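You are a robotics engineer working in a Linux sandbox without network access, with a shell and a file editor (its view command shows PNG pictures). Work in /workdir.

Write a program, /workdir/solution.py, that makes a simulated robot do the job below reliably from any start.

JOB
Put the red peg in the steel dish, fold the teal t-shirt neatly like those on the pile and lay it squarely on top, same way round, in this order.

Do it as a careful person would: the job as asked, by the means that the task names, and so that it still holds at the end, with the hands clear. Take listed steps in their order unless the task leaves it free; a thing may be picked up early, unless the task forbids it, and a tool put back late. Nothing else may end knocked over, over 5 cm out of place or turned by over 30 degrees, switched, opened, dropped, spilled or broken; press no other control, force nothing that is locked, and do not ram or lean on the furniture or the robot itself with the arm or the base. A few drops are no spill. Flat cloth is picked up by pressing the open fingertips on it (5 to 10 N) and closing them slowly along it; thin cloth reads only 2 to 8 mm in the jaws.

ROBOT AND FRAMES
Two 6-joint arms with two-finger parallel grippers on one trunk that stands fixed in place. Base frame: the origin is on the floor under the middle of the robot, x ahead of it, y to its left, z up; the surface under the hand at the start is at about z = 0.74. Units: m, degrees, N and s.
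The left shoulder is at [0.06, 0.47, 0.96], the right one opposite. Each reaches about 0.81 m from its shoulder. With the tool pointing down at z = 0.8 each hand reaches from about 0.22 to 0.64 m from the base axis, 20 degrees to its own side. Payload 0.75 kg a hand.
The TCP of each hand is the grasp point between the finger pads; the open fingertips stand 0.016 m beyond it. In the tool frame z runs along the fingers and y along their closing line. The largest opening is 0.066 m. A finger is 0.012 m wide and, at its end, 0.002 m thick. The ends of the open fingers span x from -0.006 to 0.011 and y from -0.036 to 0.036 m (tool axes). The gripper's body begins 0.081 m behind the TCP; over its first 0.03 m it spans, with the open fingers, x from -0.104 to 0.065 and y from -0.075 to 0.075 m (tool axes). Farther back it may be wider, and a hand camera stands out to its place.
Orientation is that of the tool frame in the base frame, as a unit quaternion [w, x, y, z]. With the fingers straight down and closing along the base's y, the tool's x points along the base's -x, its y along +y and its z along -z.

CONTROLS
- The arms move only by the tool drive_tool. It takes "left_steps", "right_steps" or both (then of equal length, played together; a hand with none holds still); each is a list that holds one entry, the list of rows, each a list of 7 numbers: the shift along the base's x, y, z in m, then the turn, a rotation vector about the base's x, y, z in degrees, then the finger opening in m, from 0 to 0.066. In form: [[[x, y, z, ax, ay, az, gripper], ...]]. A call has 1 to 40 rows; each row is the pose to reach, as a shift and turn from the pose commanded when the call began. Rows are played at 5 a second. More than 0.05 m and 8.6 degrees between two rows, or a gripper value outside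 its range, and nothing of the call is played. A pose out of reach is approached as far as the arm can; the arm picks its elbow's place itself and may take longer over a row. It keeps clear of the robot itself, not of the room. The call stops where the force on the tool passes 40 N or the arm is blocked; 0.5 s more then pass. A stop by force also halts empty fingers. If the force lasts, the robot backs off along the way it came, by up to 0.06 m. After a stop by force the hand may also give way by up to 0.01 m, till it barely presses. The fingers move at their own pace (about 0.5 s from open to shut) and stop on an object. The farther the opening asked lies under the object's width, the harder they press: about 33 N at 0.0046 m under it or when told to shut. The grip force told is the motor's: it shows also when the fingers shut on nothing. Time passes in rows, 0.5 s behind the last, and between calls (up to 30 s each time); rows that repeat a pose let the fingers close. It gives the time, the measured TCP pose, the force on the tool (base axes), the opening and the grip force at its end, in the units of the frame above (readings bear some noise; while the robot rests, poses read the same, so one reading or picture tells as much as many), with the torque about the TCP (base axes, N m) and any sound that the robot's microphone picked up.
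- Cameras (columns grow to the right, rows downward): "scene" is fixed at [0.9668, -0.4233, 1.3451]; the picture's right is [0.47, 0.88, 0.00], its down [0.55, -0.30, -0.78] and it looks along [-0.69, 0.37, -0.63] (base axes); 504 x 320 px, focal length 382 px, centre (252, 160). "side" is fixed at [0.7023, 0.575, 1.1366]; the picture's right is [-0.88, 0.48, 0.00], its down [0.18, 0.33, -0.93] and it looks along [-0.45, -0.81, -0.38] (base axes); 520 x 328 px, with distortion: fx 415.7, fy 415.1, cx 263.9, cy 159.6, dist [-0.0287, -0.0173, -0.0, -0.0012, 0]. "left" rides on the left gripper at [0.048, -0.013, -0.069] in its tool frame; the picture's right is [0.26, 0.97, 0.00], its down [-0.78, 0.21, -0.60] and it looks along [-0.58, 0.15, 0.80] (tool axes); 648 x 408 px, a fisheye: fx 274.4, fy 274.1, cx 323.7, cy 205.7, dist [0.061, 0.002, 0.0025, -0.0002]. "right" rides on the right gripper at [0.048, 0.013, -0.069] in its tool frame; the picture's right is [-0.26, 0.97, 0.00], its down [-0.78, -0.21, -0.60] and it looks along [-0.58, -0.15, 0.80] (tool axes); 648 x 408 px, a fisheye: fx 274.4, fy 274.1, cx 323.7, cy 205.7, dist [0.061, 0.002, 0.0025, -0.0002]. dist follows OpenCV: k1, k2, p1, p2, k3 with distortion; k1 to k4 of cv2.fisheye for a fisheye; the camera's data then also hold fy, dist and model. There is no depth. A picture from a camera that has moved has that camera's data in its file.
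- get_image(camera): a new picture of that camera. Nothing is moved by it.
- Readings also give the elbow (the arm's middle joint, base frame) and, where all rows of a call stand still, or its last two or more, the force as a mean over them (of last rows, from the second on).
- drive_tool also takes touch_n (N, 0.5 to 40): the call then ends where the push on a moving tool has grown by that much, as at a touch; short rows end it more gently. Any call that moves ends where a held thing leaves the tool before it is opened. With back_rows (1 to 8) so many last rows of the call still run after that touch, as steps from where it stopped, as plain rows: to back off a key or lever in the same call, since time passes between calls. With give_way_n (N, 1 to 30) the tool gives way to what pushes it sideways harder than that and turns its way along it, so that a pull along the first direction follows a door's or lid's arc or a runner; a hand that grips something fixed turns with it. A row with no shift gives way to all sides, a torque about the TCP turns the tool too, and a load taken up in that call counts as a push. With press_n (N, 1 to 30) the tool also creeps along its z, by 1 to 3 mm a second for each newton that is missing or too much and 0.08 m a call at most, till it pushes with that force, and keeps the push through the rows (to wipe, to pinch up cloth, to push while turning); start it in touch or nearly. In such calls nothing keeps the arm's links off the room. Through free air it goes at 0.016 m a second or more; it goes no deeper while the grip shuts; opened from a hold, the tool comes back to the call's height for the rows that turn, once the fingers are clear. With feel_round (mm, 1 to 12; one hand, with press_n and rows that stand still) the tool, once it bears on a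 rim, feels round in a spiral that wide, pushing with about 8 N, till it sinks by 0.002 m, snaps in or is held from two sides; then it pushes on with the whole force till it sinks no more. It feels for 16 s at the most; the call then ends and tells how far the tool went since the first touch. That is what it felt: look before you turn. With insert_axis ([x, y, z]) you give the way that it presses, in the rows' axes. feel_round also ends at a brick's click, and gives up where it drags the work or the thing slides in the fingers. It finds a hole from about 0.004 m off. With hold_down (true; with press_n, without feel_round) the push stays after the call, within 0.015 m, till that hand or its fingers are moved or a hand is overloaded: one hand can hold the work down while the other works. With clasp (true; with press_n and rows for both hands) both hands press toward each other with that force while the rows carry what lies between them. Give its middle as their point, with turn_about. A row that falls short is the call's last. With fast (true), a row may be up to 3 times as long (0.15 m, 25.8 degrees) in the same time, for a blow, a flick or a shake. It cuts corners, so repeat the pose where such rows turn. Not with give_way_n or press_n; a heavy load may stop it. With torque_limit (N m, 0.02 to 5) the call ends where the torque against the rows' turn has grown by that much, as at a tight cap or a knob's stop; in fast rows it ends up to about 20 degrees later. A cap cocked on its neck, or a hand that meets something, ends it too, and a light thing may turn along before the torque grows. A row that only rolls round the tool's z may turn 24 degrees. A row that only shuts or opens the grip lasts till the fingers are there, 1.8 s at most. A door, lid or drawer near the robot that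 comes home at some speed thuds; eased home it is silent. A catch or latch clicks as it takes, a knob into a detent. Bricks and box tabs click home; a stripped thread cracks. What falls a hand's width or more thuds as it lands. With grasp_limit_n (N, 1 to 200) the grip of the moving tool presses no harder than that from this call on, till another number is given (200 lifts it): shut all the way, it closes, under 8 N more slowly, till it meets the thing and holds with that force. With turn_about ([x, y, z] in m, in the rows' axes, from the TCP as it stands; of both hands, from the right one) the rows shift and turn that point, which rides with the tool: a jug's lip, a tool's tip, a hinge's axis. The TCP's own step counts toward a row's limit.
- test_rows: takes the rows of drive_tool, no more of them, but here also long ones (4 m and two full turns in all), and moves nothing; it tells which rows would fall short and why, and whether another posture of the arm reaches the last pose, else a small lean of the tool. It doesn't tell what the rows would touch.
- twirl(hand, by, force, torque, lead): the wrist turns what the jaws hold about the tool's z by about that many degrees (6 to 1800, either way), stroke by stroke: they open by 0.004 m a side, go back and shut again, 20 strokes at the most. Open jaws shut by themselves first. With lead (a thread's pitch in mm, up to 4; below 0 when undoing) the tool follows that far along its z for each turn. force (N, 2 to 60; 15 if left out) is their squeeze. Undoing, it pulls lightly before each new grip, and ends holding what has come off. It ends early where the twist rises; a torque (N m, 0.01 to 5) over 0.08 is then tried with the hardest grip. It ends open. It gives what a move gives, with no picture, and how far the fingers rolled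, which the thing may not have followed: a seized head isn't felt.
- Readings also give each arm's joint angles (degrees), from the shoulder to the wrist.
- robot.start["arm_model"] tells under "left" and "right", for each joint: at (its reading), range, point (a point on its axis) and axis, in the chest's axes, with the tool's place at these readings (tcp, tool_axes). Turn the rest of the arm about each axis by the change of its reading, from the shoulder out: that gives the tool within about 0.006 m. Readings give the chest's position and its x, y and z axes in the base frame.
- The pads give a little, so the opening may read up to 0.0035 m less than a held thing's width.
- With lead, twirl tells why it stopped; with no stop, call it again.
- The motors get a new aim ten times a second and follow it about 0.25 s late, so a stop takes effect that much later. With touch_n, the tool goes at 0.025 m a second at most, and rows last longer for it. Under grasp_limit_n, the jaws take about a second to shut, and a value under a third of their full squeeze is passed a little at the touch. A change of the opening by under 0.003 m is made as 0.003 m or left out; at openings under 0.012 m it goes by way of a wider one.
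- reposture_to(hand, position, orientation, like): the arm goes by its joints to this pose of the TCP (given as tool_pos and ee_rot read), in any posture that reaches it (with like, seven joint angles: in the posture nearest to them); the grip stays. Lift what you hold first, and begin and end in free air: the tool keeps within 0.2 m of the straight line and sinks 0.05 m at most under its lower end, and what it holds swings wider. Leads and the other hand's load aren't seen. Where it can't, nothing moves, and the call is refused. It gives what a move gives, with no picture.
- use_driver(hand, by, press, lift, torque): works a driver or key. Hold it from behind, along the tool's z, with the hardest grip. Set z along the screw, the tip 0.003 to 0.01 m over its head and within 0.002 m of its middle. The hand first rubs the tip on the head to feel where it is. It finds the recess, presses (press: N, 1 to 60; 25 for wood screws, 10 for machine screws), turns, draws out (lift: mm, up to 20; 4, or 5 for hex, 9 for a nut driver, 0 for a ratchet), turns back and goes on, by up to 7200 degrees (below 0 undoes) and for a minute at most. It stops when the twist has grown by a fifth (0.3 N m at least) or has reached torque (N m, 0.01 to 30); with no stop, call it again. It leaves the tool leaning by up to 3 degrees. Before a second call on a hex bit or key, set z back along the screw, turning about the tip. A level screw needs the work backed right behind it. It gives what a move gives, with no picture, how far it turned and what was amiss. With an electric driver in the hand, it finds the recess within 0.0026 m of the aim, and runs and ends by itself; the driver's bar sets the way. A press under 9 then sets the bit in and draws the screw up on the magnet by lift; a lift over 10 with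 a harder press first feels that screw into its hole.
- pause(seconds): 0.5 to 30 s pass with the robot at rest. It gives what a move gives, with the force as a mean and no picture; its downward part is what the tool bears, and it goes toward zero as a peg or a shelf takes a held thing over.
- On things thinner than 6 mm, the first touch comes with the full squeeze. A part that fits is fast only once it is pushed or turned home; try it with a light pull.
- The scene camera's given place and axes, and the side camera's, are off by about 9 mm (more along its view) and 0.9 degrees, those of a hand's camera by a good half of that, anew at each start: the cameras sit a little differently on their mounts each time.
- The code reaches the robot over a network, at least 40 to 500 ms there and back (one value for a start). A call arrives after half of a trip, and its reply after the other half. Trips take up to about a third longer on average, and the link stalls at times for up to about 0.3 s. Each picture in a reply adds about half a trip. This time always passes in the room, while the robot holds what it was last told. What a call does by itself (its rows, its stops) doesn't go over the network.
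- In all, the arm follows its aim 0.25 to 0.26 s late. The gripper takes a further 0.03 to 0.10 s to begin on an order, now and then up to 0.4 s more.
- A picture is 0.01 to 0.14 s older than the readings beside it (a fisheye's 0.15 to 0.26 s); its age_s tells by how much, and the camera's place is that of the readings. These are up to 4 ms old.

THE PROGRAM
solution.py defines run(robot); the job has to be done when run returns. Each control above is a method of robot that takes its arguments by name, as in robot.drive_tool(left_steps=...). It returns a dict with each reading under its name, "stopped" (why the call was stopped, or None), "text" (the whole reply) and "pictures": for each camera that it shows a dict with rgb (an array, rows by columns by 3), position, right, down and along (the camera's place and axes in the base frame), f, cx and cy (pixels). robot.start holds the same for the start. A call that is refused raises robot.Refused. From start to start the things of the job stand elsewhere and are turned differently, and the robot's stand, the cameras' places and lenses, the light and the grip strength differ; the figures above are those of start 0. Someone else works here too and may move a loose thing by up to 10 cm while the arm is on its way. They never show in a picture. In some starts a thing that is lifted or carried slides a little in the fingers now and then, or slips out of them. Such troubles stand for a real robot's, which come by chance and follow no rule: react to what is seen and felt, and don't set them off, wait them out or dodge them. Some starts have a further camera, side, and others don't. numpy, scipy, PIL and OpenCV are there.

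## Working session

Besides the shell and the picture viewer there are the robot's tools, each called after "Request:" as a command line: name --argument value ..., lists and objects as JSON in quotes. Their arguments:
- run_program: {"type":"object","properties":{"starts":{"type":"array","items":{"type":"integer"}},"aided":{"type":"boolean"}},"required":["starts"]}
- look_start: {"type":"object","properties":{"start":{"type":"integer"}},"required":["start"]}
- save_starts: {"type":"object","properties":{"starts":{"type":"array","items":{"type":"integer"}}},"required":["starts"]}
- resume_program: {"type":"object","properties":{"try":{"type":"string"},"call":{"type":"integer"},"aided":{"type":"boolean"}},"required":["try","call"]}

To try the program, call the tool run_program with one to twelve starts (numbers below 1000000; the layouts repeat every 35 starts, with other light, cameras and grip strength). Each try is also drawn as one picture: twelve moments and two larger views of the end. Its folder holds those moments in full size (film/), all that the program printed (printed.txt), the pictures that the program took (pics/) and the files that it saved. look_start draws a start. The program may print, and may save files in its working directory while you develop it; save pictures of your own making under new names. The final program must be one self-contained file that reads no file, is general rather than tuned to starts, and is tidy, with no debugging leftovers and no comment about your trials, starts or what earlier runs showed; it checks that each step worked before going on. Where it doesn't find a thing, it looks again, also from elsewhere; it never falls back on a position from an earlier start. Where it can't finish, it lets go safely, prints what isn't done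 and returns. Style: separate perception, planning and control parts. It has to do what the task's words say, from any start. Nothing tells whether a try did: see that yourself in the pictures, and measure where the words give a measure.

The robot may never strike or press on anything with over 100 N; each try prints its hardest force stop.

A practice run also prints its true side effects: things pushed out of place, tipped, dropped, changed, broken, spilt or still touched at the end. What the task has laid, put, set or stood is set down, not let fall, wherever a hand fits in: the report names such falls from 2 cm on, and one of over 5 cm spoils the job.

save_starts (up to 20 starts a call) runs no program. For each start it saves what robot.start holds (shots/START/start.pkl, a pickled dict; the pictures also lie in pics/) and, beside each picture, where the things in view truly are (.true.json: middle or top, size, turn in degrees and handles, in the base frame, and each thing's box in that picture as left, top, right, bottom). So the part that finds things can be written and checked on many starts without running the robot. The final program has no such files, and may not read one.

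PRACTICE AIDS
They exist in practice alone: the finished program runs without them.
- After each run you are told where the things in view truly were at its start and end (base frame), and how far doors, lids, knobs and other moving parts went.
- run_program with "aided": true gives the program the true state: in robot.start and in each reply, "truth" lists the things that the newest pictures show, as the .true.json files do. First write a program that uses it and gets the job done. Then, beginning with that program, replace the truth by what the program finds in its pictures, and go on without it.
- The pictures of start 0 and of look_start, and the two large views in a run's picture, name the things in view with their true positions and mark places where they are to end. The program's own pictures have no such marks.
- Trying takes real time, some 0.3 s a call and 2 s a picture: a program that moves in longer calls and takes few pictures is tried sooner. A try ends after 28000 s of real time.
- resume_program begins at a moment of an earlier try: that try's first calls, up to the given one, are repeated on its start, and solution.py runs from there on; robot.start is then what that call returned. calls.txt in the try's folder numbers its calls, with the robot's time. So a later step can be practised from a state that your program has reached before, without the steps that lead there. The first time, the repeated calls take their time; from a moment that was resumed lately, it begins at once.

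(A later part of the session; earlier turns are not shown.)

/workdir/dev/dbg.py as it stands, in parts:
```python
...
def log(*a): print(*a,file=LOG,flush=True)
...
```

Request:
run_program --starts '[0,1,2,3,4,5,6,7,8,9,10,11]' --aided true

```text
start 0: the program ran to its end; ended at 420 s after 224 calls; force stops 1, the hardest at 40 N; side effects: none; picture: runs/023_start0/film.png
truly, at the start (base frame, m): red peg middle [0.318, -0.205, 0.748], turned -177.0 degrees; tee dish top [0.56, -0.35, 0.744], turned -90.0 degrees; teal t-shirt middle [0.492, 0.151, 0.742], its own corners (two of the hem, then the upper outer ends) [[0.312, -0.07, 0.742], [0.225, 0.252, 0.742], [0.537, 0.425, 0.743], [0.668, -0.062, 0.743]], the middle of its top edge [0.688, 0.204, 0.742], 100% lying open; folded orange t-shirt middle [0.345, -0.433, 0.792], turned -87.0 degrees; folded yellow t-shirt middle [0.358, -0.431, 0.771], turned -86.0 degrees; steel dish middle [0.56, -0.35, 0.754], turned -90.0 degrees; folded red t-shirt middle [0.351, -0.428, 0.75], turned -89.0 degrees; red peg box middle [0.43, -0.605, 0.755], turned -3.0 degrees; yellow laundry soap middle [0.295, -0.605, 0.755], turned 3.0 degrees; green starch box middle [0.42, -0.7, 0.756], turned 1.0 degrees; purple whitener bottle middle [0.53, -0.71, 0.775], turned -90.0 degrees
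truly, at the end (base frame, m): red peg middle [0.554, -0.351, 0.752], turned 93.0 degrees; tee dish top [0.558, -0.351, 0.744], turned -90.0 degrees; teal t-shirt middle [0.361, -0.42, 0.815], its own corners (two of the hem, then the upper outer ends) [[0.456, -0.343, 0.806], [0.443, -0.476, 0.813], [0.424, -0.398, 0.813], [0.418, -0.468, 0.823]], the middle of its top edge [0.475, -0.423, 0.798], 29% lying open; steel dish middle [0.558, -0.351, 0.754], turned -90.0 degrees; folded orange t-shirt middle [0.356, -0.428, 0.792], turned -89.0 degrees; folded yellow t-shirt middle [0.37, -0.427, 0.771], turned -89.0 degrees; folded red t-shirt middle [0.366, -0.428, 0.75], turned -89.0 degrees; green key cap middle [0.37, 0.485, 0.75], turned 180.0 degrees; silver key cap middle [0.295, 0.485, 0.75], turned 180.0 degrees; red peg box middle [0.43, -0.605, 0.755], turned -3.0 degrees; silver key cap middle [0.37, 0.54, 0.75], turned 180.0 degrees; silver key cap middle [0.295, 0.54, 0.75], turned 180.0 degrees; black display block middle [0.465, 0.54, 0.746], turned -90.0 degrees; purple whitener bottle middle [0.53, -0.71, 0.775], turned -90.0 degrees; yellow laundry soap middle [0.295, -0.605, 0.755], turned 3.0 degrees; silver key cap middle [0.37, 0.595, 0.75], turned 180.0 degrees
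truly, parts that move: brown carton left wall turns from 90 (shut) to 0 (open) degrees: 2 at the start, 2 to 2 on the way, 2 at the end; brown carton left bottom flap turns from 90 (shut) to 0 (open) degrees: 0 at the start, 0 to 0 on the way, 0 at the end; brown carton left top flap turns from 90 (shut) to 0 (open) degrees: 0 at the start, 0 to 0 on the way, 0 at the end
Done.

start 1: the program ran to its end; ended at 322 s after 214 calls; force stops 0; side effects: none; picture: runs/023_start1/film.png
truly, at the start (base frame, m): red peg middle [0.264, -0.159, 0.748], turned -177.0 degrees; tee dish top [0.56, -0.35, 0.744], turned -90.0 degrees; teal t-shirt middle [0.465, 0.13, 0.742], its own corners (two of the hem, then the upper outer ends) [[0.257, -0.065, 0.742], [0.214, 0.265, 0.742], [0.547, 0.395, 0.743], [0.611, -0.106, 0.743]], the middle of its top edge [0.666, 0.156, 0.742], 100% lying open; folded orange t-shirt middle [0.358, -0.343, 0.792], turned -92.0 degrees; folded yellow t-shirt middle [0.369, -0.346, 0.771], turned -91.0 degrees; folded red t-shirt middle [0.362, -0.342, 0.75], turned -93.0 degrees; steel dish middle [0.56, -0.35, 0.754], turned -90.0 degrees; red peg box middle [0.43, -0.605, 0.755], turned -3.0 degrees; yellow laundry soap middle [0.295, -0.605, 0.755], turned 3.0 degrees
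truly, at the end (base frame, m): red peg middle [0.552, -0.342, 0.752], turned 88.0 degrees; tee dish top [0.56, -0.35, 0.744], turned -90.0 degrees; teal t-shirt middle [0.347, -0.343, 0.814], its own corners (two of the hem, then the upper outer ends) [[0.453, -0.292, 0.807], [0.444, -0.426, 0.81], [0.4, -0.318, 0.814], [0.406, -0.397, 0.811]], the middle of its top edge [0.46, -0.36, 0.804], 28% lying open; steel dish middle [0.56, -0.35, 0.754], turned -90.0 degrees; folded orange t-shirt middle [0.349, -0.34, 0.792], turned -94.0 degrees; folded yellow t-shirt middle [0.359, -0.345, 0.771], turned -94.0 degrees; folded red t-shirt middle [0.357, -0.344, 0.75], turned -94.0 degrees; green key cap middle [0.37, 0.485, 0.75], turned 180.0 degrees; red peg box middle [0.43, -0.605, 0.755], turned -3.0 degrees; black display block middle [0.465, 0.54, 0.746], turned -90.0 degrees; purple whitener bottle middle [0.53, -0.71, 0.775], turned -90.0 degrees; yellow laundry soap middle [0.295, -0.605, 0.755], turned 3.0 degrees; green starch box middle [0.42, -0.7, 0.756], turned 1.0 degrees
Done.

start 2: the program ran to its end; ended at 319 s after 206 calls; force stops 1, the hardest at 40 N; side effects: none; picture: runs/023_start2/film.png
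truly, at the start (base frame, m): red peg middle [0.306, -0.18, 0.748], turned 37.0 degrees; tee dish top [0.56, -0.35, 0.744], turned -90.0 degrees; teal t-shirt middle [0.471, 0.111, 0.742], its own corners (two of the hem, then the upper outer ends) [[0.265, -0.086, 0.742], [0.219, 0.243, 0.742], [0.55, 0.377, 0.743], [0.62, -0.123, 0.743]], the middle of its top edge [0.672, 0.139, 0.742], 100% lying open; folded orange t-shirt middle [0.347, -0.411, 0.792], turned -90.0 degrees; folded yellow t-shirt middle [0.36, -0.412, 0.771], turned -89.0 degrees; steel dish middle [0.56, -0.35, 0.754], turned -90.0 degrees; folded red t-shirt middle [0.351, -0.409, 0.75], turned -91.0 degrees; red peg box middle [0.43, -0.605, 0.755], turned -3.0 degrees; yellow laundry soap middle [0.295, -0.605, 0.755], turned 3.0 degrees; green starch box middle [0.42, -0.7, 0.756], turned 1.0 degrees; purple whitener bottle middle [0.53, -0.71, 0.775], turned -90.0 degrees
truly, at the end (base frame, m): red peg middle [0.555, -0.354, 0.752], turned -92.0 degrees; tee dish top [0.56, -0.35, 0.744], turned -90.0 degrees; teal t-shirt middle [0.353, -0.396, 0.812], its own corners (two of the hem, then the upper outer ends) [[0.456, -0.325, 0.811], [0.461, -0.434, 0.811], [0.395, -0.371, 0.812], [0.392, -0.45, 0.811]], the middle of its top edge [0.463, -0.416, 0.811], 28% lying open; steel dish middle [0.56, -0.35, 0.754], turned -90.0 degrees; folded orange t-shirt middle [0.356, -0.408, 0.792], turned -92.0 degrees; folded yellow t-shirt middle [0.366, -0.41, 0.771], turned -92.0 degrees; folded red t-shirt middle [0.362, -0.41, 0.75], turned -93.0 degrees; green key cap middle [0.37, 0.485, 0.75], turned 180.0 degrees; silver key cap middle [0.295, 0.485, 0.75], turned 180.0 degrees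; red peg box middle [0.43, -0.605, 0.755], turned -3.0 degrees; silver key cap middle [0.37, 0.54, 0.75], turned 180.0 degrees; silver key cap middle [0.295, 0.54, 0.75], turned 180.0 degrees; black display block middle [0.465, 0.54, 0.746], turned -90.0 degrees; purple whitener bottle middle [0.53, -0.71, 0.775], turned -90.0 degrees; silver key cap middle [0.37, 0.595, 0.75], turned 180.0 degrees; red key cap middle [0.295, 0.595, 0.75], turned 180.0 degrees
truly, parts that move: brown carton left wall turns from 90 (shut) to 0 (open) degrees: 2 at the start, 2 to 2 on the way, 2 at the end; brown carton left bottom flap turns from 90 (shut) to 0 (open) degrees: 0 at the start, 0 to 0 on the way, 0 at the end
Done.

start 3: the program ran to its end; ended at 178 s after 117 calls; force stops 5, the hardest at 40 N; side effects: none; picture: runs/023_start3/film.png
truly, at the start (base frame, m): red peg middle [0.437, -0.194, 0.748], turned 38.0 degrees; tee dish top [0.56, -0.35, 0.744], turned -90.0 degrees; teal t-shirt middle [0.517, 0.13, 0.742], its own corners (two of the hem, then the upper outer ends) [[0.31, -0.066, 0.742], [0.265, 0.264, 0.742], [0.597, 0.395, 0.743], [0.665, -0.105, 0.743]], the middle of its top edge [0.718, 0.157, 0.742], 100% lying open; folded orange t-shirt middle [0.342, -0.424, 0.792], turned -88.0 degrees; folded yellow t-shirt middle [0.355, -0.423, 0.771], turned -87.0 degrees; folded red t-shirt middle [0.347, -0.42, 0.75], turned -90.0 degrees; steel dish middle [0.56, -0.35, 0.754], turned -90.0 degrees
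truly, at the end (base frame, m): red peg middle [0.554, -0.354, 0.752], turned -88.0 degrees; tee dish top [0.558, -0.351, 0.744], turned -90.0 degrees; teal t-shirt middle [0.433, -0.049, 0.752], its own corners (two of the hem, then the upper outer ends) [[0.493, 0.046, 0.742], [0.46, 0.064, 0.743], [0.494, -0.069, 0.751], [0.391, 0.007, 0.758]], the middle of its top edge [0.479, 0.04, 0.742], 26% lying open; steel dish middle [0.558, -0.351, 0.754], turned -90.0 degrees; green key cap middle [0.37, 0.485, 0.75], turned 180.0 degrees
Stopped: an arm does not get through.
Not done: fold the teal t-shirt; lay the t-shirt squarely on the pile.

start 4: the program ran to its end; ended at 337 s after 227 calls; force stops 0; side effects: none; picture: runs/023_start4/film.png
truly, at the start (base frame, m): red peg middle [0.341, -0.177, 0.748], turned 46.0 degrees; tee dish top [0.51, -0.35, 0.744], turned -90.0 degrees; teal t-shirt middle [0.431, 0.15, 0.742], its own corners (two of the hem, then the upper outer ends) [[0.219, -0.041, 0.742], [0.183, 0.29, 0.742], [0.518, 0.413, 0.743], [0.573, -0.089, 0.743]], the middle of its top edge [0.633, 0.172, 0.742], 100% lying open; steel dish middle [0.51, -0.35, 0.754], turned -90.0 degrees; folded orange t-shirt middle [0.294, -0.401, 0.792], turned -92.0 degrees; red peg box middle [0.38, -0.605, 0.755], turned -3.0 degrees; folded yellow t-shirt middle [0.305, -0.403, 0.771], turned -91.0 degrees; folded red t-shirt middle [0.298, -0.4, 0.75], turned -93.0 degrees; purple whitener bottle middle [0.48, -0.71, 0.775], turned -90.0 degrees; green starch box middle [0.37, -0.7, 0.756], turned 1.0 degrees; yellow laundry soap middle [0.245, -0.605, 0.755], turned 3.0 degrees; blue detergent bar middle [0.24, -0.7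, 0.753], turned -2.0 degrees; leaflet middle [0.714, -0.81, 0.873], turned -90.0 degrees
truly, at the end (base frame, m): red peg middle [0.503, -0.35, 0.752], turned -87.0 degrees; tee dish top [0.509, -0.35, 0.744], turned -90.0 degrees; teal t-shirt middle [0.316, -0.394, 0.813], its own corners (two of the hem, then the upper outer ends) [[0.427, -0.291, 0.798], [0.402, -0.445, 0.81], [0.356, -0.345, 0.814], [0.389, -0.436, 0.812]], the middle of its top edge [0.426, -0.411, 0.804], 29% lying open; steel dish middle [0.509, -0.35, 0.754], turned -90.0 degrees; folded orange t-shirt middle [0.317, -0.4, 0.792], turned -93.0 degrees; folded yellow t-shirt middle [0.328, -0.402, 0.771], turned -92.0 degrees; folded red t-shirt middle [0.323, -0.402, 0.75], turned -93.0 degrees; green key cap middle [0.32, 0.485, 0.75], turned 180.0 degrees; silver key cap middle [0.245, 0.485, 0.75], turned 180.0 degrees; red peg box middle [0.38, -0.605, 0.755], turned -3.0 degrees; silver key cap middle [0.32, 0.54, 0.75], turned -180.0 degrees; black display block middle [0.415, 0.54, 0.746], turned -90.0 degrees; silver key cap middle [0.245, 0.54, 0.75], turned -180.0 degrees; purple whitener bottle middle [0.48, -0.71, 0.775], turned -90.0 degrees; yellow laundry soap middle [0.245, -0.605, 0.755], turned 3.0 degrees; silver key cap middle [0.32, 0.595, 0.75], turned 180.0 degrees
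truly, parts that move: brown carton left wall turns from 90 (shut) to 0 (open) degrees: 2 at the start, 2 to 2 on the way, 2 at the end; brown carton left bottom flap turns from 90 (shut) to 0 (open) degrees: 0 at the start, 0 to 0 on the way, 0 at the end
Done.

start 5: the program ran to its end; ended at 365 s after 204 calls; force stops 0; side effects: none; picture: runs/023_start5/film.png
truly, at the start (base frame, m): red peg middle [0.348, -0.059, 0.748], turned -24.0 degrees; tee dish top [0.51, -0.3, 0.744], turned -90.0 degrees; teal t-shirt middle [0.462, 0.195, 0.742], its own corners (two of the hem, then the upper outer ends) [[0.244, 0.011, 0.742], [0.218, 0.343, 0.742], [0.557, 0.456, 0.743], [0.596, -0.047, 0.743]], the middle of its top edge [0.664, 0.211, 0.742], 100% lying open; folded orange t-shirt middle [0.299, -0.359, 0.792], turned -96.0 degrees; folded yellow t-shirt middle [0.309, -0.365, 0.771], turned -95.0 degrees; folded red t-shirt middle [0.303, -0.361, 0.75], turned -97.0 degrees; steel dish middle [0.51, -0.3, 0.754], turned -90.0 degrees
truly, at the end (base frame, m): red peg middle [0.501, -0.301, 0.752], turned -87.0 degrees; tee dish top [0.51, -0.3, 0.744], turned -90.0 degrees; teal t-shirt middle [0.304, -0.356, 0.816], its own corners (two of the hem, then the upper outer ends) [[0.389, -0.326, 0.807], [0.367, -0.446, 0.816], [0.363, -0.315, 0.823], [0.325, -0.388, 0.808]], the middle of its top edge [0.429, -0.356, 0.803], 29% lying open; steel dish middle [0.51, -0.3, 0.754], turned -90.0 degrees; folded orange t-shirt middle [0.311, -0.364, 0.792], turned -97.0 degrees; folded yellow t-shirt middle [0.321, -0.371, 0.771], turned -97.0 degrees; folded red t-shirt middle [0.317, -0.371, 0.75], turned -97.0 degrees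; red peg box middle [0.38, -0.555, 0.755], turned -3.0 degrees; green key cap middle [0.32, 0.535, 0.75], turned 180.0 degrees; silver key cap middle [0.245, 0.535, 0.75], turned 180.0 degrees; purple whitener bottle middle [0.48, -0.66, 0.775], turned -90.0 degrees; silver key cap middle [0.32, 0.59, 0.75], turned 180.0 degrees; yellow laundry soap middle [0.245, -0.555, 0.755], turned 3.0 degrees; green starch box middle [0.37, -0.65, 0.756], turned 1.0 degrees; black display block middle [0.415, 0.59, 0.746], turned -90.0 degrees; silver key cap middle [0.245, 0.59, 0.75], turned 180.0 degrees
truly, parts that move: brown carton left wall turns from 90 (shut) to 0 (open) degrees: 2 at the start, 2 to 2 on the way, 2 at the end; brown carton left bottom flap turns from 90 (shut) to 0 (open) degrees: 0 at the start, 0 to 0 on the way, 0 at the end; brown carton left top flap turns from 90 (shut) to 0 (open) degrees: 0 at the start, 0 to 0 on the way, 0 at the end
Done.

start 6: the program ran to its end; ended at 320 s after 205 calls; force stops 0; side effects: none; picture: runs/023_start6/film.png
truly, at the start (base frame, m): red peg middle [0.283, -0.172, 0.748], turned -126.0 degrees; tee dish top [0.56, -0.35, 0.744], turned -90.0 degrees; teal t-shirt middle [0.493, 0.182, 0.742], its own corners (two of the hem, then the upper outer ends) [[0.288, -0.016, 0.742], [0.24, 0.314, 0.742], [0.571, 0.448, 0.743], [0.643, -0.052, 0.743]], the middle of its top edge [0.694, 0.211, 0.742], 100% lying open; folded orange t-shirt middle [0.343, -0.39, 0.792], turned -87.0 degrees; folded yellow t-shirt middle [0.356, -0.388, 0.771], turned -86.0 degrees; folded red t-shirt middle [0.349, -0.385, 0.75], turned -88.0 degrees; steel dish middle [0.56, -0.35, 0.754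], turned -90.0 degrees; yellow laundry soap middle [0.295, -0.605, 0.755], turned 3.0 degrees; red peg box middle [0.43, -0.605, 0.755], turned -3.0 degrees
truly, at the end (base frame, m): red peg middle [0.554, -0.351, 0.752], turned 92.0 degrees; tee dish top [0.56, -0.35, 0.744], turned -90.0 degrees; teal t-shirt middle [0.347, -0.389, 0.814], its own corners (two of the hem, then the upper outer ends) [[0.454, -0.323, 0.807], [0.447, -0.433, 0.811], [0.378, -0.342, 0.816], [0.394, -0.448, 0.812]], the middle of its top edge [0.458, -0.386, 0.805], 27% lying open; steel dish middle [0.56, -0.35, 0.754], turned -90.0 degrees; folded orange t-shirt middle [0.348, -0.389, 0.792], turned -89.0 degrees; folded yellow t-shirt middle [0.362, -0.388, 0.771], turned -89.0 degrees; folded red t-shirt middle [0.357, -0.388, 0.75], turned -90.0 degrees; green key cap middle [0.37, 0.485, 0.75], turned 180.0 degrees; silver key cap middle [0.295, 0.485, 0.75], turned 180.0 degrees; red peg box middle [0.43, -0.605, 0.755], turned -3.0 degrees; silver key cap middle [0.37, 0.54, 0.75], turned -180.0 degrees; silver key cap middle [0.295, 0.54, 0.75], turned -180.0 degrees; black display block middle [0.465, 0.54, 0.746], turned -90.0 degrees; purple whitener bottle middle [0.53, -0.71, 0.775], turned -90.0 degrees; silver key cap middle [0.37, 0.595, 0.75], turned 180.0 degrees; red key cap middle [0.295, 0.595, 0.75], turned 180.0 degrees
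truly, parts that move: brown carton left wall turns from 90 (shut) to 0 (open) degrees: 2 at the start, 2 to 2 on the way, 2 at the end; brown carton left bottom flap turns from 90 (shut) to 0 (open) degrees: 0 at the start, 0 to 0 on the way, 0 at the end; brown carton left top flap turns from 90 (shut) to 0 (open) degrees: 0 at the start, 0 to 0 on the way, 0 at the end
Done.

start 7: the program ran to its end; ended at 362 s after 216 calls; force stops 0; side effects: none; picture: runs/023_start7/film.png
truly, at the start (base frame, m): red peg middle [0.386, -0.184, 0.748], turned 26.0 degrees; tee dish top [0.51, -0.35, 0.744], turned -90.0 degrees; teal t-shirt middle [0.453, 0.11, 0.742], its own corners (two of the hem, then the upper outer ends) [[0.254, -0.095, 0.742], [0.196, 0.233, 0.742], [0.522, 0.378, 0.743], [0.61, -0.118, 0.743]], the middle of its top edge [0.653, 0.145, 0.742], 100% lying open; folded orange t-shirt middle [0.302, -0.422, 0.792], turned -91.0 degrees; folded yellow t-shirt middle [0.313, -0.425, 0.771], turned -90.0 degrees; steel dish middle [0.51, -0.35, 0.754], turned -90.0 degrees; folded red t-shirt middle [0.306, -0.421, 0.75], turned -93.0 degrees; red peg box middle [0.38, -0.605, 0.755], turned -3.0 degrees; yellow laundry soap middle [0.245, -0.605, 0.755], turned 3.0 degrees
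truly, at the end (base frame, m): red peg middle [0.502, -0.347, 0.752], turned -89.0 degrees; tee dish top [0.508, -0.351, 0.744], turned -90.0 degrees; teal t-shirt middle [0.302, -0.425, 0.816], its own corners (two of the hem, then the upper outer ends) [[0.407, -0.407, 0.807], [0.398, -0.461, 0.808], [0.35, -0.378, 0.825], [0.338, -0.467, 0.815]], the middle of its top edge [0.407, -0.434, 0.809], 25% lying open; steel dish middle [0.508, -0.351, 0.754], turned -90.0 degrees; folded orange t-shirt middle [0.318, -0.42, 0.792], turned -93.0 degrees; folded yellow t-shirt middle [0.329, -0.423, 0.771], turned -93.0 degrees; folded red t-shirt middle [0.324, -0.424, 0.75], turned -94.0 degrees; green key cap middle [0.32, 0.485, 0.75], turned 180.0 degrees; silver key cap middle [0.245, 0.485, 0.75], turned 180.0 degrees; red peg box middle [0.38, -0.605, 0.755], turned -3.0 degrees; silver key cap middle [0.32, 0.54, 0.75], turned 180.0 degrees; silver key cap middle [0.245, 0.54, 0.75], turned 180.0 degrees; black display block middle [0.415, 0.54, 0.746], turned -90.0 degrees; purple whitener bottle middle [0.48, -0.71, 0.775], turned -90.0 degrees; yellow laundry soap middle [0.245, -0.605, 0.755], turned 3.0 degrees; silver key cap middle [0.32, 0.595, 0.75], turned 180.0 degrees
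truly, parts that move: brown carton left wall turns from 90 (shut) to 0 (open) degrees: 2 at the start, 2 to 2 on the way, 2 at the end; brown carton left bottom flap turns from 90 (shut) to 0 (open) degrees: 0 at the start, 0 to 0 on the way, 0 at the end; brown carton left top flap turns from 90 (shut) to 0 (open) degrees: 0 at the start, 0 to 0 on the way, 0 at the end
Done.

start 8: the program ran to its end; ended at 296 s after 207 calls; force stops 2, the hardest at 40 N; side effects: none; picture: runs/023_start8/film.png
truly, at the start (base frame, m): red peg middle [0.49, -0.211, 0.748], turned -106.0 degrees; tee dish top [0.56, -0.35, 0.744], turned -90.0 degrees; teal t-shirt middle [0.498, 0.147, 0.742], its own corners (two of the hem, then the upper outer ends) [[0.321, -0.077, 0.742], [0.23, 0.243, 0.742], [0.539, 0.421, 0.743], [0.677, -0.065, 0.743]], the middle of its top edge [0.693, 0.202, 0.742], 100% lying open; folded orange t-shirt middle [0.344, -0.417, 0.792], turned -94.0 degrees; folded yellow t-shirt middle [0.354, -0.422, 0.771], turned -93.0 degrees; folded red t-shirt middle [0.348, -0.418, 0.75], turned -95.0 degrees; steel dish middle [0.56, -0.35, 0.754], turned -90.0 degrees; red peg box middle [0.43, -0.605, 0.755], turned -3.0 degrees; yellow laundry soap middle [0.295, -0.605, 0.755], turned 3.0 degrees
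truly, at the end (base frame, m): red peg middle [0.553, -0.347, 0.752], turned 89.0 degrees; tee dish top [0.559, -0.35, 0.744], turned -90.0 degrees; teal t-shirt middle [0.33, -0.418, 0.815], its own corners (two of the hem, then the upper outer ends) [[0.431, -0.387, 0.809], [0.426, -0.489, 0.807], [0.363, -0.41, 0.812], [0.35, -0.468, 0.812]], the middle of its top edge [0.443, -0.409, 0.804], 27% lying open; steel dish middle [0.559, -0.35, 0.754], turned -90.0 degrees; folded orange t-shirt middle [0.34, -0.419, 0.792], turned -96.0 degrees; folded yellow t-shirt middle [0.35, -0.424, 0.771], turned -95.0 degrees; folded red t-shirt middle [0.347, -0.424, 0.75], turned -95.0 degrees; green key cap middle [0.37, 0.485, 0.75], turned 180.0 degrees; silver key cap middle [0.295, 0.485, 0.75], turned 180.0 degrees; red peg box middle [0.43, -0.605, 0.755], turned -3.0 degrees; silver key cap middle [0.37, 0.54, 0.75], turned -180.0 degrees; silver key cap middle [0.295, 0.54, 0.75], turned -180.0 degrees; black display block middle [0.465, 0.54, 0.746], turned -90.0 degrees; purple whitener bottle middle [0.53, -0.71, 0.775], turned -90.0 degrees; yellow laundry soap middle [0.295, -0.605, 0.755], turned 3.0 degrees; silver key cap middle [0.37, 0.595, 0.75], turned 180.0 degrees
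truly, parts that move: brown carton left wall turns from 90 (shut) to 0 (open) degrees: 2 at the start, 2 to 2 on the way, 2 at the end; brown carton left bottom flap turns from 90 (shut) to 0 (open) degrees: 0 at the start, 0 to 0 on the way, 0 at the end
Done.

start 9: the program ran to its end; ended at 296 s after 203 calls; force stops 0; side effects: none; picture: runs/023_start9/film.png
truly, at the start (base frame, m): red peg middle [0.332, -0.154, 0.748], turned -148.0 degrees; tee dish top [0.51, -0.3, 0.744], turned -90.0 degrees; teal t-shirt middle [0.438, 0.18, 0.742], its own corners (two of the hem, then the upper outer ends) [[0.222, -0.006, 0.742], [0.193, 0.326, 0.742], [0.531, 0.442, 0.743], [0.574, -0.061, 0.743]], the middle of its top edge [0.64, 0.198, 0.742], 100% lying open; folded orange t-shirt middle [0.297, -0.328, 0.792], turned -95.0 degrees; folded yellow t-shirt middle [0.307, -0.334, 0.771], turned -94.0 degrees; folded red t-shirt middle [0.301, -0.33, 0.75], turned -97.0 degrees; steel dish middle [0.51, -0.3, 0.754], turned -90.0 degrees; red peg box middle [0.38, -0.555, 0.755], turned -3.0 degrees; yellow laundry soap middle [0.245, -0.555, 0.755], turned 3.0 degrees
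truly, at the end (base frame, m): red peg middle [0.506, -0.303, 0.752], turned 89.0 degrees; tee dish top [0.51, -0.3, 0.744], turned -90.0 degrees; teal t-shirt middle [0.316, -0.31, 0.813], its own corners (two of the hem, then the upper outer ends) [[0.412, -0.274, 0.812], [0.403, -0.407, 0.812], [0.348, -0.247, 0.816], [0.367, -0.367, 0.808]], the middle of its top edge [0.434, -0.305, 0.802], 30% lying open; steel dish middle [0.51, -0.3, 0.754], turned -90.0 degrees; folded orange t-shirt middle [0.314, -0.324, 0.792], turned -97.0 degrees; folded yellow t-shirt middle [0.325, -0.331, 0.771], turned -96.0 degrees; folded red t-shirt middle [0.32, -0.331, 0.75], turned -97.0 degrees; red peg box middle [0.38, -0.555, 0.755], turned -3.0 degrees; green key cap middle [0.32, 0.535, 0.75], turned 180.0 degrees; silver key cap middle [0.245, 0.535, 0.75], turned 180.0 degrees; purple whitener bottle middle [0.48, -0.66, 0.775], turned -90.0 degrees; silver key cap middle [0.32, 0.59, 0.75], turned 180.0 degrees; silver key cap middle [0.245, 0.59, 0.75], turned 180.0 degrees; black display block middle [0.415, 0.59, 0.746], turned -90.0 degrees; yellow laundry soap middle [0.245, -0.555, 0.755], turned 3.0 degrees; green starch box middle [0.37, -0.65, 0.756], turned 1.0 degrees
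truly, parts that move: brown carton left wall turns from 90 (shut) to 0 (open) degrees: 2 at the start, 2 to 2 on the way, 2 at the end; brown carton left bottom flap turns from 90 (shut) to 0 (open) degrees: 0 at the start, 0 to 0 on the way, 0 at the end
Done.

start 10: the program ran to its end; ended at 310 s after 214 calls; force stops 0; side effects: none; picture: runs/023_start10/film.png
truly, at the start (base frame, m): red peg middle [0.321, -0.154, 0.748], turned 130.0 degrees; tee dish top [0.51, -0.3, 0.744], turned -90.0 degrees; teal t-shirt middle [0.455, 0.173, 0.742], its own corners (two of the hem, then the upper outer ends) [[0.214, 0.022, 0.742], [0.235, 0.354, 0.742], [0.586, 0.418, 0.743], [0.554, -0.086, 0.743]], the middle of its top edge [0.658, 0.161, 0.742], 100% lying open; folded orange t-shirt middle [0.307, -0.352, 0.792], turned -90.0 degrees; folded yellow t-shirt middle [0.32, -0.353, 0.771], turned -89.0 degrees; folded red t-shirt middle [0.311, -0.35, 0.75], turned -91.0 degrees; steel dish middle [0.51, -0.3, 0.754], turned -90.0 degrees
truly, at the end (base frame, m): red peg middle [0.504, -0.294, 0.752], turned 87.0 degrees; tee dish top [0.51, -0.3, 0.744], turned -90.0 degrees; teal t-shirt middle [0.313, -0.349, 0.813], its own corners (two of the hem, then the upper outer ends) [[0.422, -0.235, 0.782], [0.422, -0.412, 0.81], [0.356, -0.303, 0.811], [0.354, -0.368, 0.807]], the middle of its top edge [0.418, -0.356, 0.808], 28% lying open; steel dish middle [0.51, -0.3, 0.754], turned -90.0 degrees; folded orange t-shirt middle [0.319, -0.354, 0.792], turned -93.0 degrees; folded yellow t-shirt middle [0.33, -0.357, 0.771], turned -92.0 degrees; folded red t-shirt middle [0.326, -0.356, 0.75], turned -93.0 degrees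; red peg box middle [0.38, -0.555, 0.755], turned -3.0 degrees; green key cap middle [0.32, 0.535, 0.75], turned 180.0 degrees; silver key cap middle [0.245, 0.535, 0.75], turned 180.0 degrees; purple whitener bottle middle [0.48, -0.66, 0.775], turned -90.0 degrees; yellow laundry soap middle [0.245, -0.555, 0.755], turned 3.0 degrees; black display block middle [0.415, 0.59, 0.746], turned -90.0 degrees; silver key cap middle [0.245, 0.59, 0.75], turned 180.0 degrees; green starch box middle [0.37, -0.65, 0.756], turned 1.0 degrees
truly, parts that move: brown carton left wall turns from 90 (shut) to 0 (open) degrees: 2 at the start, 2 to 2 on the way, 2 at the end; brown carton left bottom flap turns from 90 (shut) to 0 (open) degrees: 0 at the start, 0 to 0 on the way, 0 at the end; brown carton left top flap turns from 90 (shut) to 0 (open) degrees: 0 at the start, 0 to 0 on the way, 0 at the end
Done.

start 11: the program ran to its end; ended at 328 s after 206 calls; force stops 1, the hardest at 40 N; side effects: none; picture: runs/023_start11/film.png
truly, at the start (base frame, m): red peg middle [0.444, -0.211, 0.748], turned -60.0 degrees; tee dish top [0.56, -0.35, 0.744], turned -90.0 degrees; teal t-shirt middle [0.471, 0.111, 0.742], its own corners (two of the hem, then the upper outer ends) [[0.265, -0.086, 0.742], [0.219, 0.243, 0.742], [0.55, 0.377, 0.743], [0.62, -0.123, 0.743]], the middle of its top edge [0.672, 0.139, 0.742], 100% lying open; folded orange t-shirt middle [0.344, -0.411, 0.792], turned -87.0 degrees; folded yellow t-shirt middle [0.357, -0.41, 0.771], turned -86.0 degrees; folded red t-shirt middle [0.351, -0.407, 0.75], turned -89.0 degrees; steel dish middle [0.56, -0.35, 0.754], turned -90.0 degrees; red peg box middle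 [0.43, -0.605, 0.755], turned -3.0 degrees; yellow laundry soap middle [0.295, -0.605, 0.755], turned 3.0 degrees
truly, at the end (base frame, m): red peg middle [0.553, -0.342, 0.752], turned -92.0 degrees; tee dish top [0.56, -0.351, 0.744], turned -90.0 degrees; teal t-shirt middle [0.329, -0.416, 0.815], its own corners (two of the hem, then the upper outer ends) [[0.444, -0.371, 0.811], [0.435, -0.467, 0.817], [0.37, -0.354, 0.817], [0.353, -0.476, 0.812]], the middle of its top edge [0.434, -0.42, 0.812], 25% lying open; steel dish middle [0.56, -0.351, 0.754], turned -90.0 degrees; folded orange t-shirt middle [0.347, -0.413, 0.792], turned -90.0 degrees; folded yellow t-shirt middle [0.359, -0.412, 0.771], turned -90.0 degrees; folded red t-shirt middle [0.354, -0.413, 0.75], turned -90.0 degrees; green key cap middle [0.37, 0.485, 0.75], turned 180.0 degrees; silver key cap middle [0.295, 0.485, 0.75], turned 180.0 degrees; red peg box middle [0.43, -0.605, 0.755], turned -3.0 degrees; silver key cap middle [0.37, 0.54, 0.75], turned 180.0 degrees; silver key cap middle [0.295, 0.54, 0.75], turned 180.0 degrees; black display block middle [0.465, 0.54, 0.746], turned -90.0 degrees; purple whitener bottle middle [0.53, -0.71, 0.775], turned -90.0 degrees; yellow laundry soap middle [0.295, -0.605, 0.755], turned 3.0 degrees; silver key cap middle [0.37, 0.595, 0.75], turned 180.0 degrees
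truly, parts that move: brown carton left wall turns from 90 (shut) to 0 (open) degrees: 2 at the start, 2 to 2 on the way, 2 at the end; brown carton left bottom flap turns from 90 (shut) to 0 (open) degrees: 0 at the start, 0 to 0 on the way, 0 at the end
Done.
```

```bash
cd /workdir; for s in 0 1 2 3 4 5 6 7 8 9 10 11; do echo "--- $s $(head -1 runs/023_start$s/log.txt)"; awk '/^==/{t=$0} /LAND|OVERHANG|MISSED|SLIPPED|OFF|!!/{print t, $0}' runs/023_start$s/log.txt | cut -c1-170; done; python3 tools/result.py 023 0,1,2,4,5,6,7,8,9,10,11 4 1.25 "on pile"; cp viz/m1.png viz/a.png; python3 tools/strip.py 023 0,1,2,4,5,6,7,8,9,10,11 6 0.9 0.18,0.48,0.13,0.762 bundle; cp viz/m1.png viz/b.png
```

```text
--- 0 {}
== near pinch   MISSED ['right']
== half pinch   MISSED ['left']
== half landed   LAND [array([0.411, 0.074]), array([ 0.404, -0.076])] slant [-4, 25]
== push   !! False stopped in row 4 (right hand): the force on the tool passed its limit at 40 N (the readings are from after the stop); the commanded pose is now the mea
== laying   OVERHANG 0.007 skew 0.0
== on pile   OFF [0.014 0.007] -2 size 0.167 0.226
--- 1 {'land': 0.045}
== half landed   LAND [array([0.396, 0.072]), array([ 0.389, -0.074])] slant [-5, 13]
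== laying   OVERHANG 0.013 skew 0.0
== laying   OVERHANG 0.007 skew 2.5
== on pile   OFF [ 0.011 -0.006] -2 size 0.172 0.228
--- 2 {'land': 0.015}
== half landed   LAND [array([0.421, 0.07 ]), array([ 0.414, -0.072])] slant [-6, 20]
== push   !! False stopped in row 3 (right hand): the force on the tool passed its limit at 40 N (the readings are from after the stop); the commanded pose is now the mea
== laying   OVERHANG 0.009 skew 0.0
== on pile   OFF [0.009 0.007] -5 size 0.186 0.225
--- 3 {'top': 0.27}
== half landed   LAND [array([0.417, 0.055]), array([ 0.409, -0.06 ])] slant [-3, 44]
== half landed   !! False stopped in row 9 (right hand): the force on the tool passed its limit at 40 N (the readings are from after the stop); the commanded pose is now 
== half landed   !! False stopped in row 13 (right hand): the force on the tool passed its limit at 40 N (the readings are from after the stop); the commanded pose is now
== half landed   !! False stopped in row 12 (right hand): the force on the tool passed its limit at 40 N (the readings are from after the stop); the commanded pose is now
== half landed   !! False stopped in row 10 (right hand): the force on the tool passed its limit at 40 N (the readings are from after the stop); the commanded pose is now
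== half landed   !! False stopped in row 4 (right hand): the force on the tool passed its limit at 40 N (the readings are from after the stop); the commanded pose is now 
--- 4 {}
== half landed   LAND [array([0.398, 0.068]), array([ 0.391, -0.066])] slant [-5, 24]
== laying   OVERHANG -0.022 skew 0.0
== laying   OVERHANG -0.01 skew -9.1
== laying   OVERHANG -0.002 skew -12.0
== on pile   OFF [0.013 0.002] -3 size 0.176 0.226
--- 5 {'land': 0.045, 'ph': 0.0}
== half landed   LAND [array([0.383, 0.062]), array([ 0.375, -0.066])] slant [-5, 17]
== laying   OVERHANG -0.002 skew 0.0
== on pile   OFF [0.011 0.008] 8 size 0.176 0.235
--- 6 {'land': 0.015, 'ph': 0.0}
== half landed   LAND [array([0.422, 0.068]), array([ 0.415, -0.069])] slant [-5, 25]
== laying   OVERHANG 0.002 skew 0.0
== on pile   OFF [0.008 0.   ] -2 size 0.161 0.223
--- 7 {'sag': 0.05}
== half landed   LAND [array([0.401, 0.069]), array([ 0.395, -0.07 ])] slant [-4, 12]
== laying   OVERHANG -0.011 skew 0.0
== laying   OVERHANG 0.005 skew -5.2
== on pile   OFF [-0.007 -0.004] -3 size 0.166 0.227
--- 8 {'sag': 0.05, 'land': 0.045, 'pl': 0.0}
== half landed   LAND [array([0.39 , 0.067]), array([ 0.381, -0.068])] slant [-4, 9]
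== push   !! False stopped in row 3 (right hand): the force on the tool passed its limit at 40 N (the readings are from after the stop); the commanded pose is now the mea
== push   !! False stopped in row 3 (right hand): the force on the tool passed its limit at 40 N (the readings are from after the stop); the commanded pose is now the mea
== laying   OVERHANG 0.007 skew 0.0
== on pile   OFF [0.006 0.007] 2 size 0.172 0.221
--- 9 {'pl': 0.0}
== half landed   LAND [array([0.403, 0.075]), array([ 0.395, -0.074])] slant [-6, 17]
== laying   OVERHANG 0.012 skew 0.0
== on pile   OFF [0.011 0.008] 2 size 0.173 0.227
--- 10 {'sw': -0.004}
== half landed   LAND [array([0.406, 0.06 ]), array([ 0.397, -0.061])] slant [-5, 21]
== laying   OVERHANG -0.003 skew 0.0
== laying   OVERHANG 0.001 skew -2.7
== on pile   OFF [0.001 0.009] 2 size 0.171 0.227
--- 11 {'sw': -0.004, 'top': 0.27}
== half landed   LAND [array([0.415, 0.063]), array([ 0.408, -0.066])] slant [-4, 29]
== push   !! False stopped in row 3 (right hand): the force on the tool passed its limit at 40 N (the readings are from after the stop); the commanded pose is now the mea
== laying   OVERHANG -0.0 skew 0.0
== on pile   OFF [-0.003 -0.004] -1 size 0.163 0.221
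```

View /workdir/viz/a.png

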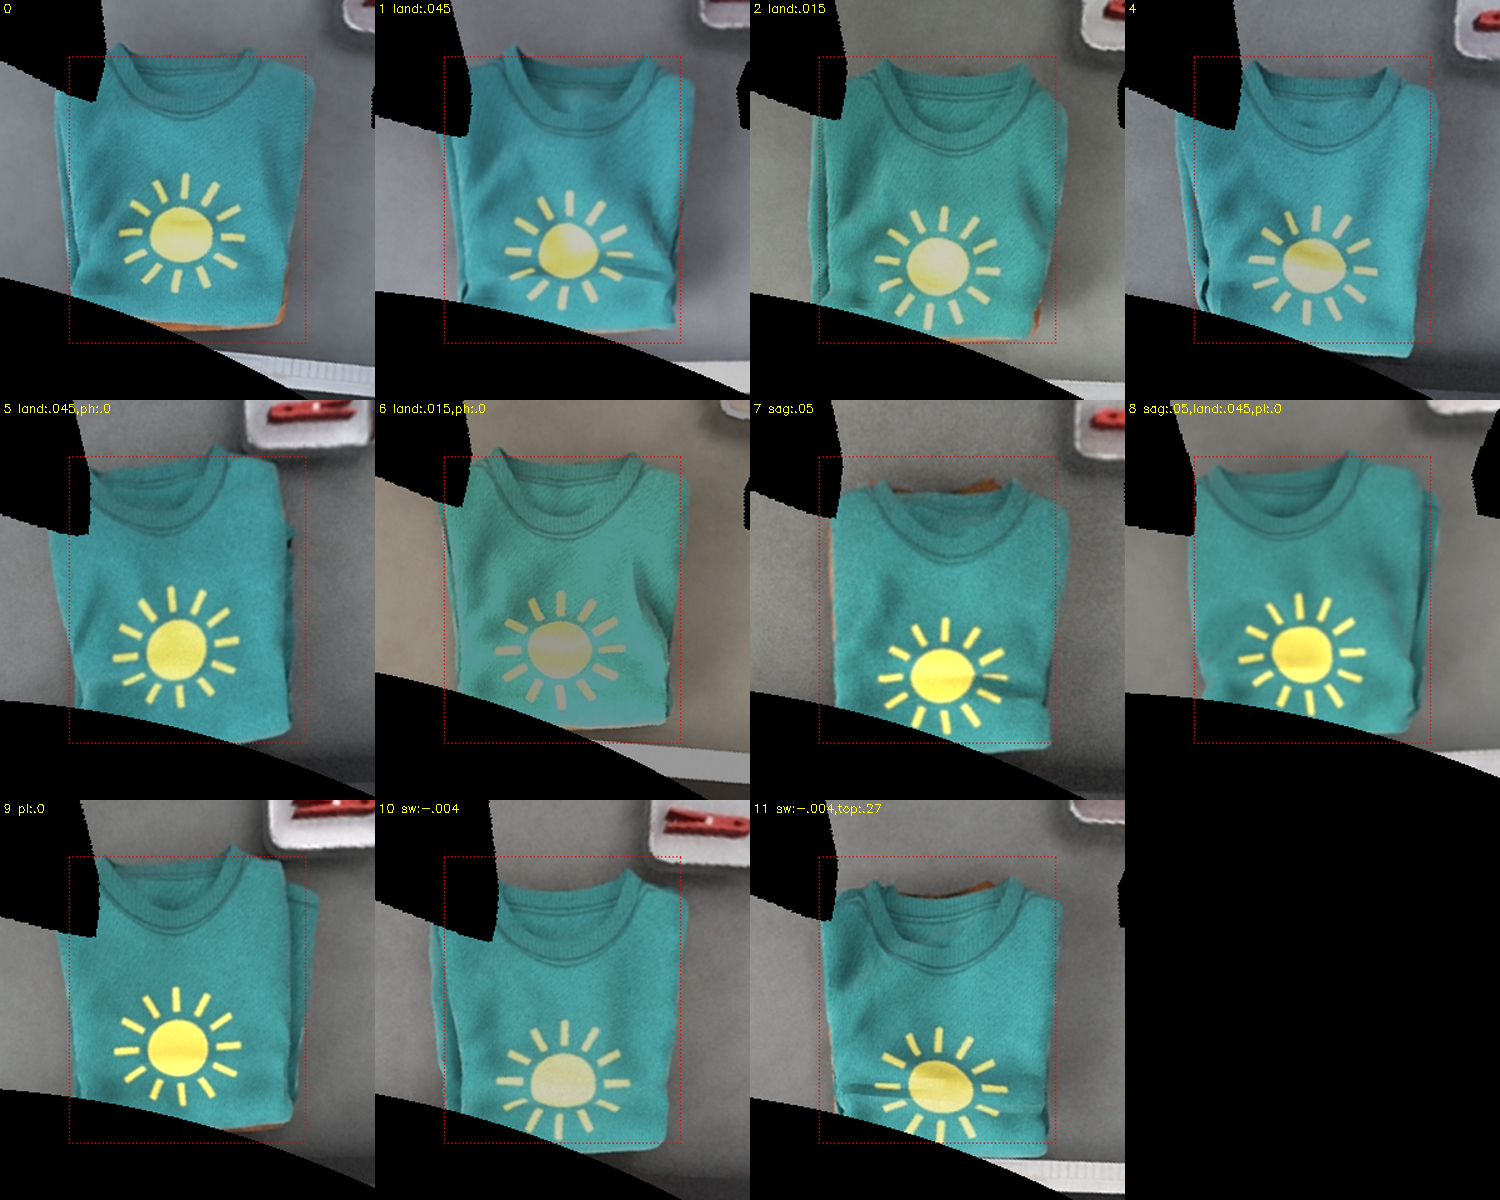

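View /workdir/viz/b.png

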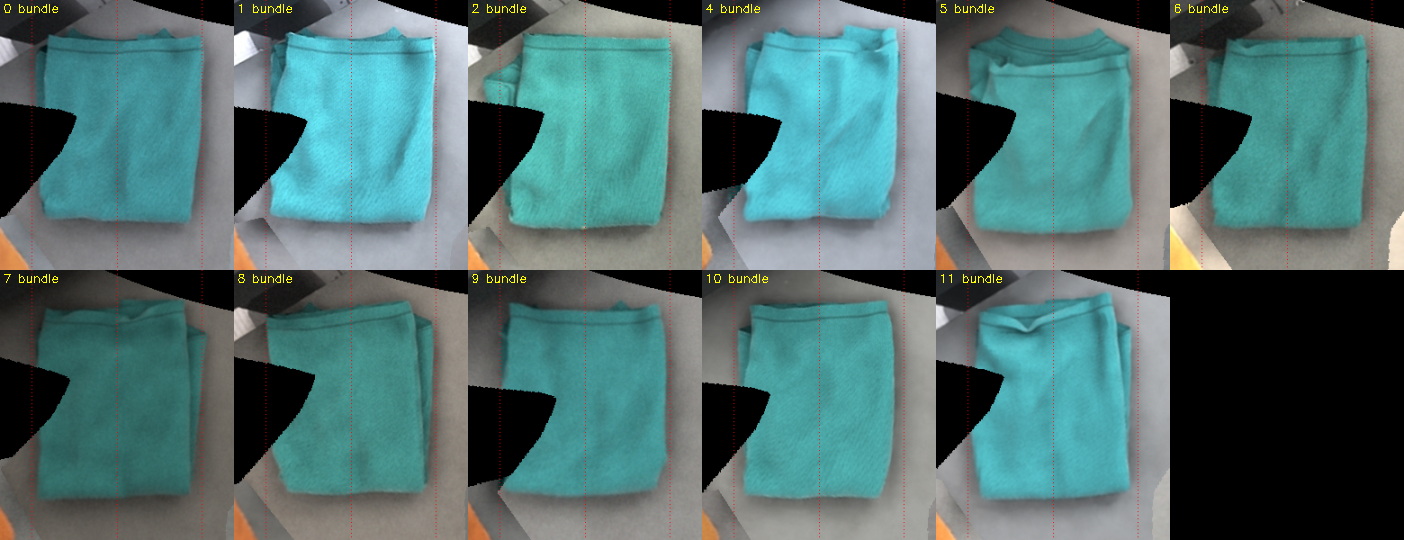

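```bash
cd /workdir; cat > tools/corners.py <<'E'
import sys,re,numpy as np
run=sys.argv[1]
for s in sys.argv[2].split(','):
    tag='';rows={}
    for l in open(f'runs/{run}_start{s}/log.txt'):
        if l.startswith('=='): tag=l[3:].strip()
        if l.startswith('  truth'):
            d=eval(l[8:]); rows[tag]=d
    print('start',s)
    for t in sys.argv[3:]:
        if t not in rows: continue
        d=rows[t]; c=np.array(d['own_corners']); m=np.array(d['centre']); n=np.array(d['neck'])
        a=(n-m)[:2]; a/=np.linalg.norm(a); b=np.array([-a[1],a[0]])
        print('  %-12s'%t,' '.join('(%4d %4d %3d)'%((p-m)[:2]@a*1e3,(p-m)[:2]@b*1e3,p[2]*1e3-740) for p in [*c,n]),{k:v for k,v in d.items() if k not in('own_corners','centre','neck','yaw')} if 0 else '')
E
python3 tools/corners.py 023 0,4,7,10 strip "half lifted" half bundle hanging laying "on pile"; grep -m1 "  END" runs/023_start10/log.txt;  awk '/^== half lifted$/{c++} c==1' runs/023_start3/log.txt | grep -v truth | cut -c1-150 | head -24
```

```text
start 0
  strip        (-221  -17  13) (-215    4  22) ( 112  -39  12) ( 122   55  21) ( 194    0   2) 
  half lifted  ( -56  -19 298) ( -56   80 254) (  56  -43  12) (  69   53  20) ( 138    0   2) 
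  half         ( 109  -32   5) (  91   68  14) (  21  -41  11) (  38   55  13) ( 105    0   2) 
  hanging      ( -50   17 107) (  44  -57 136) ( -27   27 169) (  44  -34 163) (  15    0  96) 
  laying       (  92   78  66) (  80  -53  74) (  59   23  74) (  54  -46  84) ( 111    0  60) 
  on pile      (  94   78  66) (  82  -53  73) (  61   24  74) (  57  -46  84) ( 113    0  59) 
start 4
  strip        (-223  -22  20) (-217  -21  11) ( 114  -60  15) ( 107   75  27) ( 193    0   2) 
  half lifted  ( -45  -16 301) ( -47   69 242) (  63  -63  14) (  53   72  25) ( 139    0   2) 
  half         ( 115  -40   4) (  69   61   9) (  23  -62  12) (  20   76  22) ( 102    0   2) 
  hanging      ( -30   64  97) (  13  -58 128) ( -13   54 165) (   9  -60 152) (  16    0  91) 
  laying       (  91  118  58) (  90  -36  70) (  31   54  74) (  76  -30  72) ( 111    0  63) 
  on pile      (  95  118  58) (  94  -36  70) (  33   54  74) (  79  -29  72) ( 112    0  64) 
start 7
  strip        (-216  -21  18) (-219  -13   9) ( 113  -46  15) (  96   32  41) ( 191    0   2) 
  half lifted  ( -37  -24 307) ( -54   -7 307) (  49  -47  15) (  42   33  43) ( 130    0   2) 
  half         ( 122   -6   2) ( 106   16   4) (  20  -55  11) (  10   33  22) (  97    0   2) 
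  hanging      ( -27   11 100) (  17  -14 129) ( -36   28 185) (  25  -22 199) (  13    0 114) 
  laying       ( 100   27  67) (  94  -26  69) (  41   50  85) (  35  -37  76) ( 101    0  69) 
  on pile      ( 103   27  67) (  98  -27  68) (  44   50  85) (  39  -38  75) ( 106    0  70) 
start 10
  strip        (-217  -25  25) (-215  -22   8) ( 111  -59  16) ( 102   44  40) ( 190    0   2) 
  half lifted  ( -28  -18 298) ( -69   -3 303) (  55  -61  16) (  51   39  36) ( 133    0   2) 
  half         ( 117  -28   2) ( 119    7   2) (  14  -62  14) (  16   34  20) (  95    0   2) 
  hanging      ( -63   41  96) (  31  -37 131) ( -33   34 194) (  26  -21 203) (  40    0 129) 
  laying       ( 101  116  51) ( 110  -54  71) (  36   48  72) (  40  -16  67) ( 103    0  69) 
  on pile      ( 103  115  50) ( 112  -54  70) (  38   48  72) (  42  -16  67) ( 105    0  69) 
  END {'name': 'teal t-shirt', 'centre': [0.308, -0.158, 0.813], 'corners': [[0.218, -0.243, 0.818], [0.414, -0.251, 0.812], [0.409, -0.041, 0.79], [0.216, -0.083, 0.822]], 'top_z': 0.841, 'own_corners': [[0.409, -0.041, 0.79], [0.422, -0.21, 0.81], [0.346, -0.109, 0.812], [0.351, -0.174, 0.807]], 'lies_open': 0.28, 'neck': [0.413, -0.156, 0.809]}
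== half lifted
  SHIRT [ 0.257 -0.331] 58.6 {'left': [0.056, 0.092], 'right': [-0.079, -0.094]} q 1.0
t=158.5 left tip [ 0.392 -0.006  0.887] err [-4.  3. -2.] dR [-0.2  1.3 -0.3] F [ 11.8 -20.6  -3. ] w 0.0033
t=158.5 right tip [ 0.488 -0.065  0.894] err [-5.  3.  5.] dR [0.7 0.9 0.2] F [-15.8 -12.1  -1.2] w 0.0033
== half over
t=161.1 left tip [0.429 0.053 0.776] err [-3.  5.  6.] dR [-0.3 -0.6 -0.3] F [ 3.3 -3.7  6. ] w 0.0033
t=161.1 right tip [ 0.522 -0.013  0.773] err [-6. -2.  4.] dR [ 0.   0.  -0.1] F [3.3 2.9 4.2] w 0.0033
== half landed
  LAND [array([0.417, 0.055]), array([ 0.409, -0.06 ])] slant [-3, 44]
  TABLE right [ 0.529 -0.022  0.783]
  TABLE right [ 0.53  -0.021  0.782]
  TABLE right [ 0.53  -0.021  0.781]
  TABLE right [ 0.53 -0.02  0.78]
  TABLE right [ 0.53  -0.02   0.778]
  UNREACHABLE right [ 0.53  -0.019  0.777] 0.001 [ 35.  69.  78. 146.  64. -99.]
  TABLE right [ 0.53  -0.019  0.777]
  UNREACHABLE right [ 0.53  -0.019  0.776] 0.009 [  36.   70.   78.  149.   70. -103.]
  TABLE right [ 0.53  -0.019  0.776]
  UNREACHABLE right [ 0.535 -0.01   0.776] 0.012 [  36.   70.   76.  149.   67. -102.]
  TABLE right [ 0.535 -0.01   0.776]
  UNREACHABLE right [ 0.541 -0.001  0.776] 0.015 [  37.   70.   75.  149.   65. -101.]
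  TABLE right [ 0.541 -0.001  0.776]
  UNREACHABLE right [ 0.541 -0.001  0.801] 0.005 [  37.   70.   73.  148.   66. -100.]
  TABLE right [ 0.541 -0.001  0.801]
```

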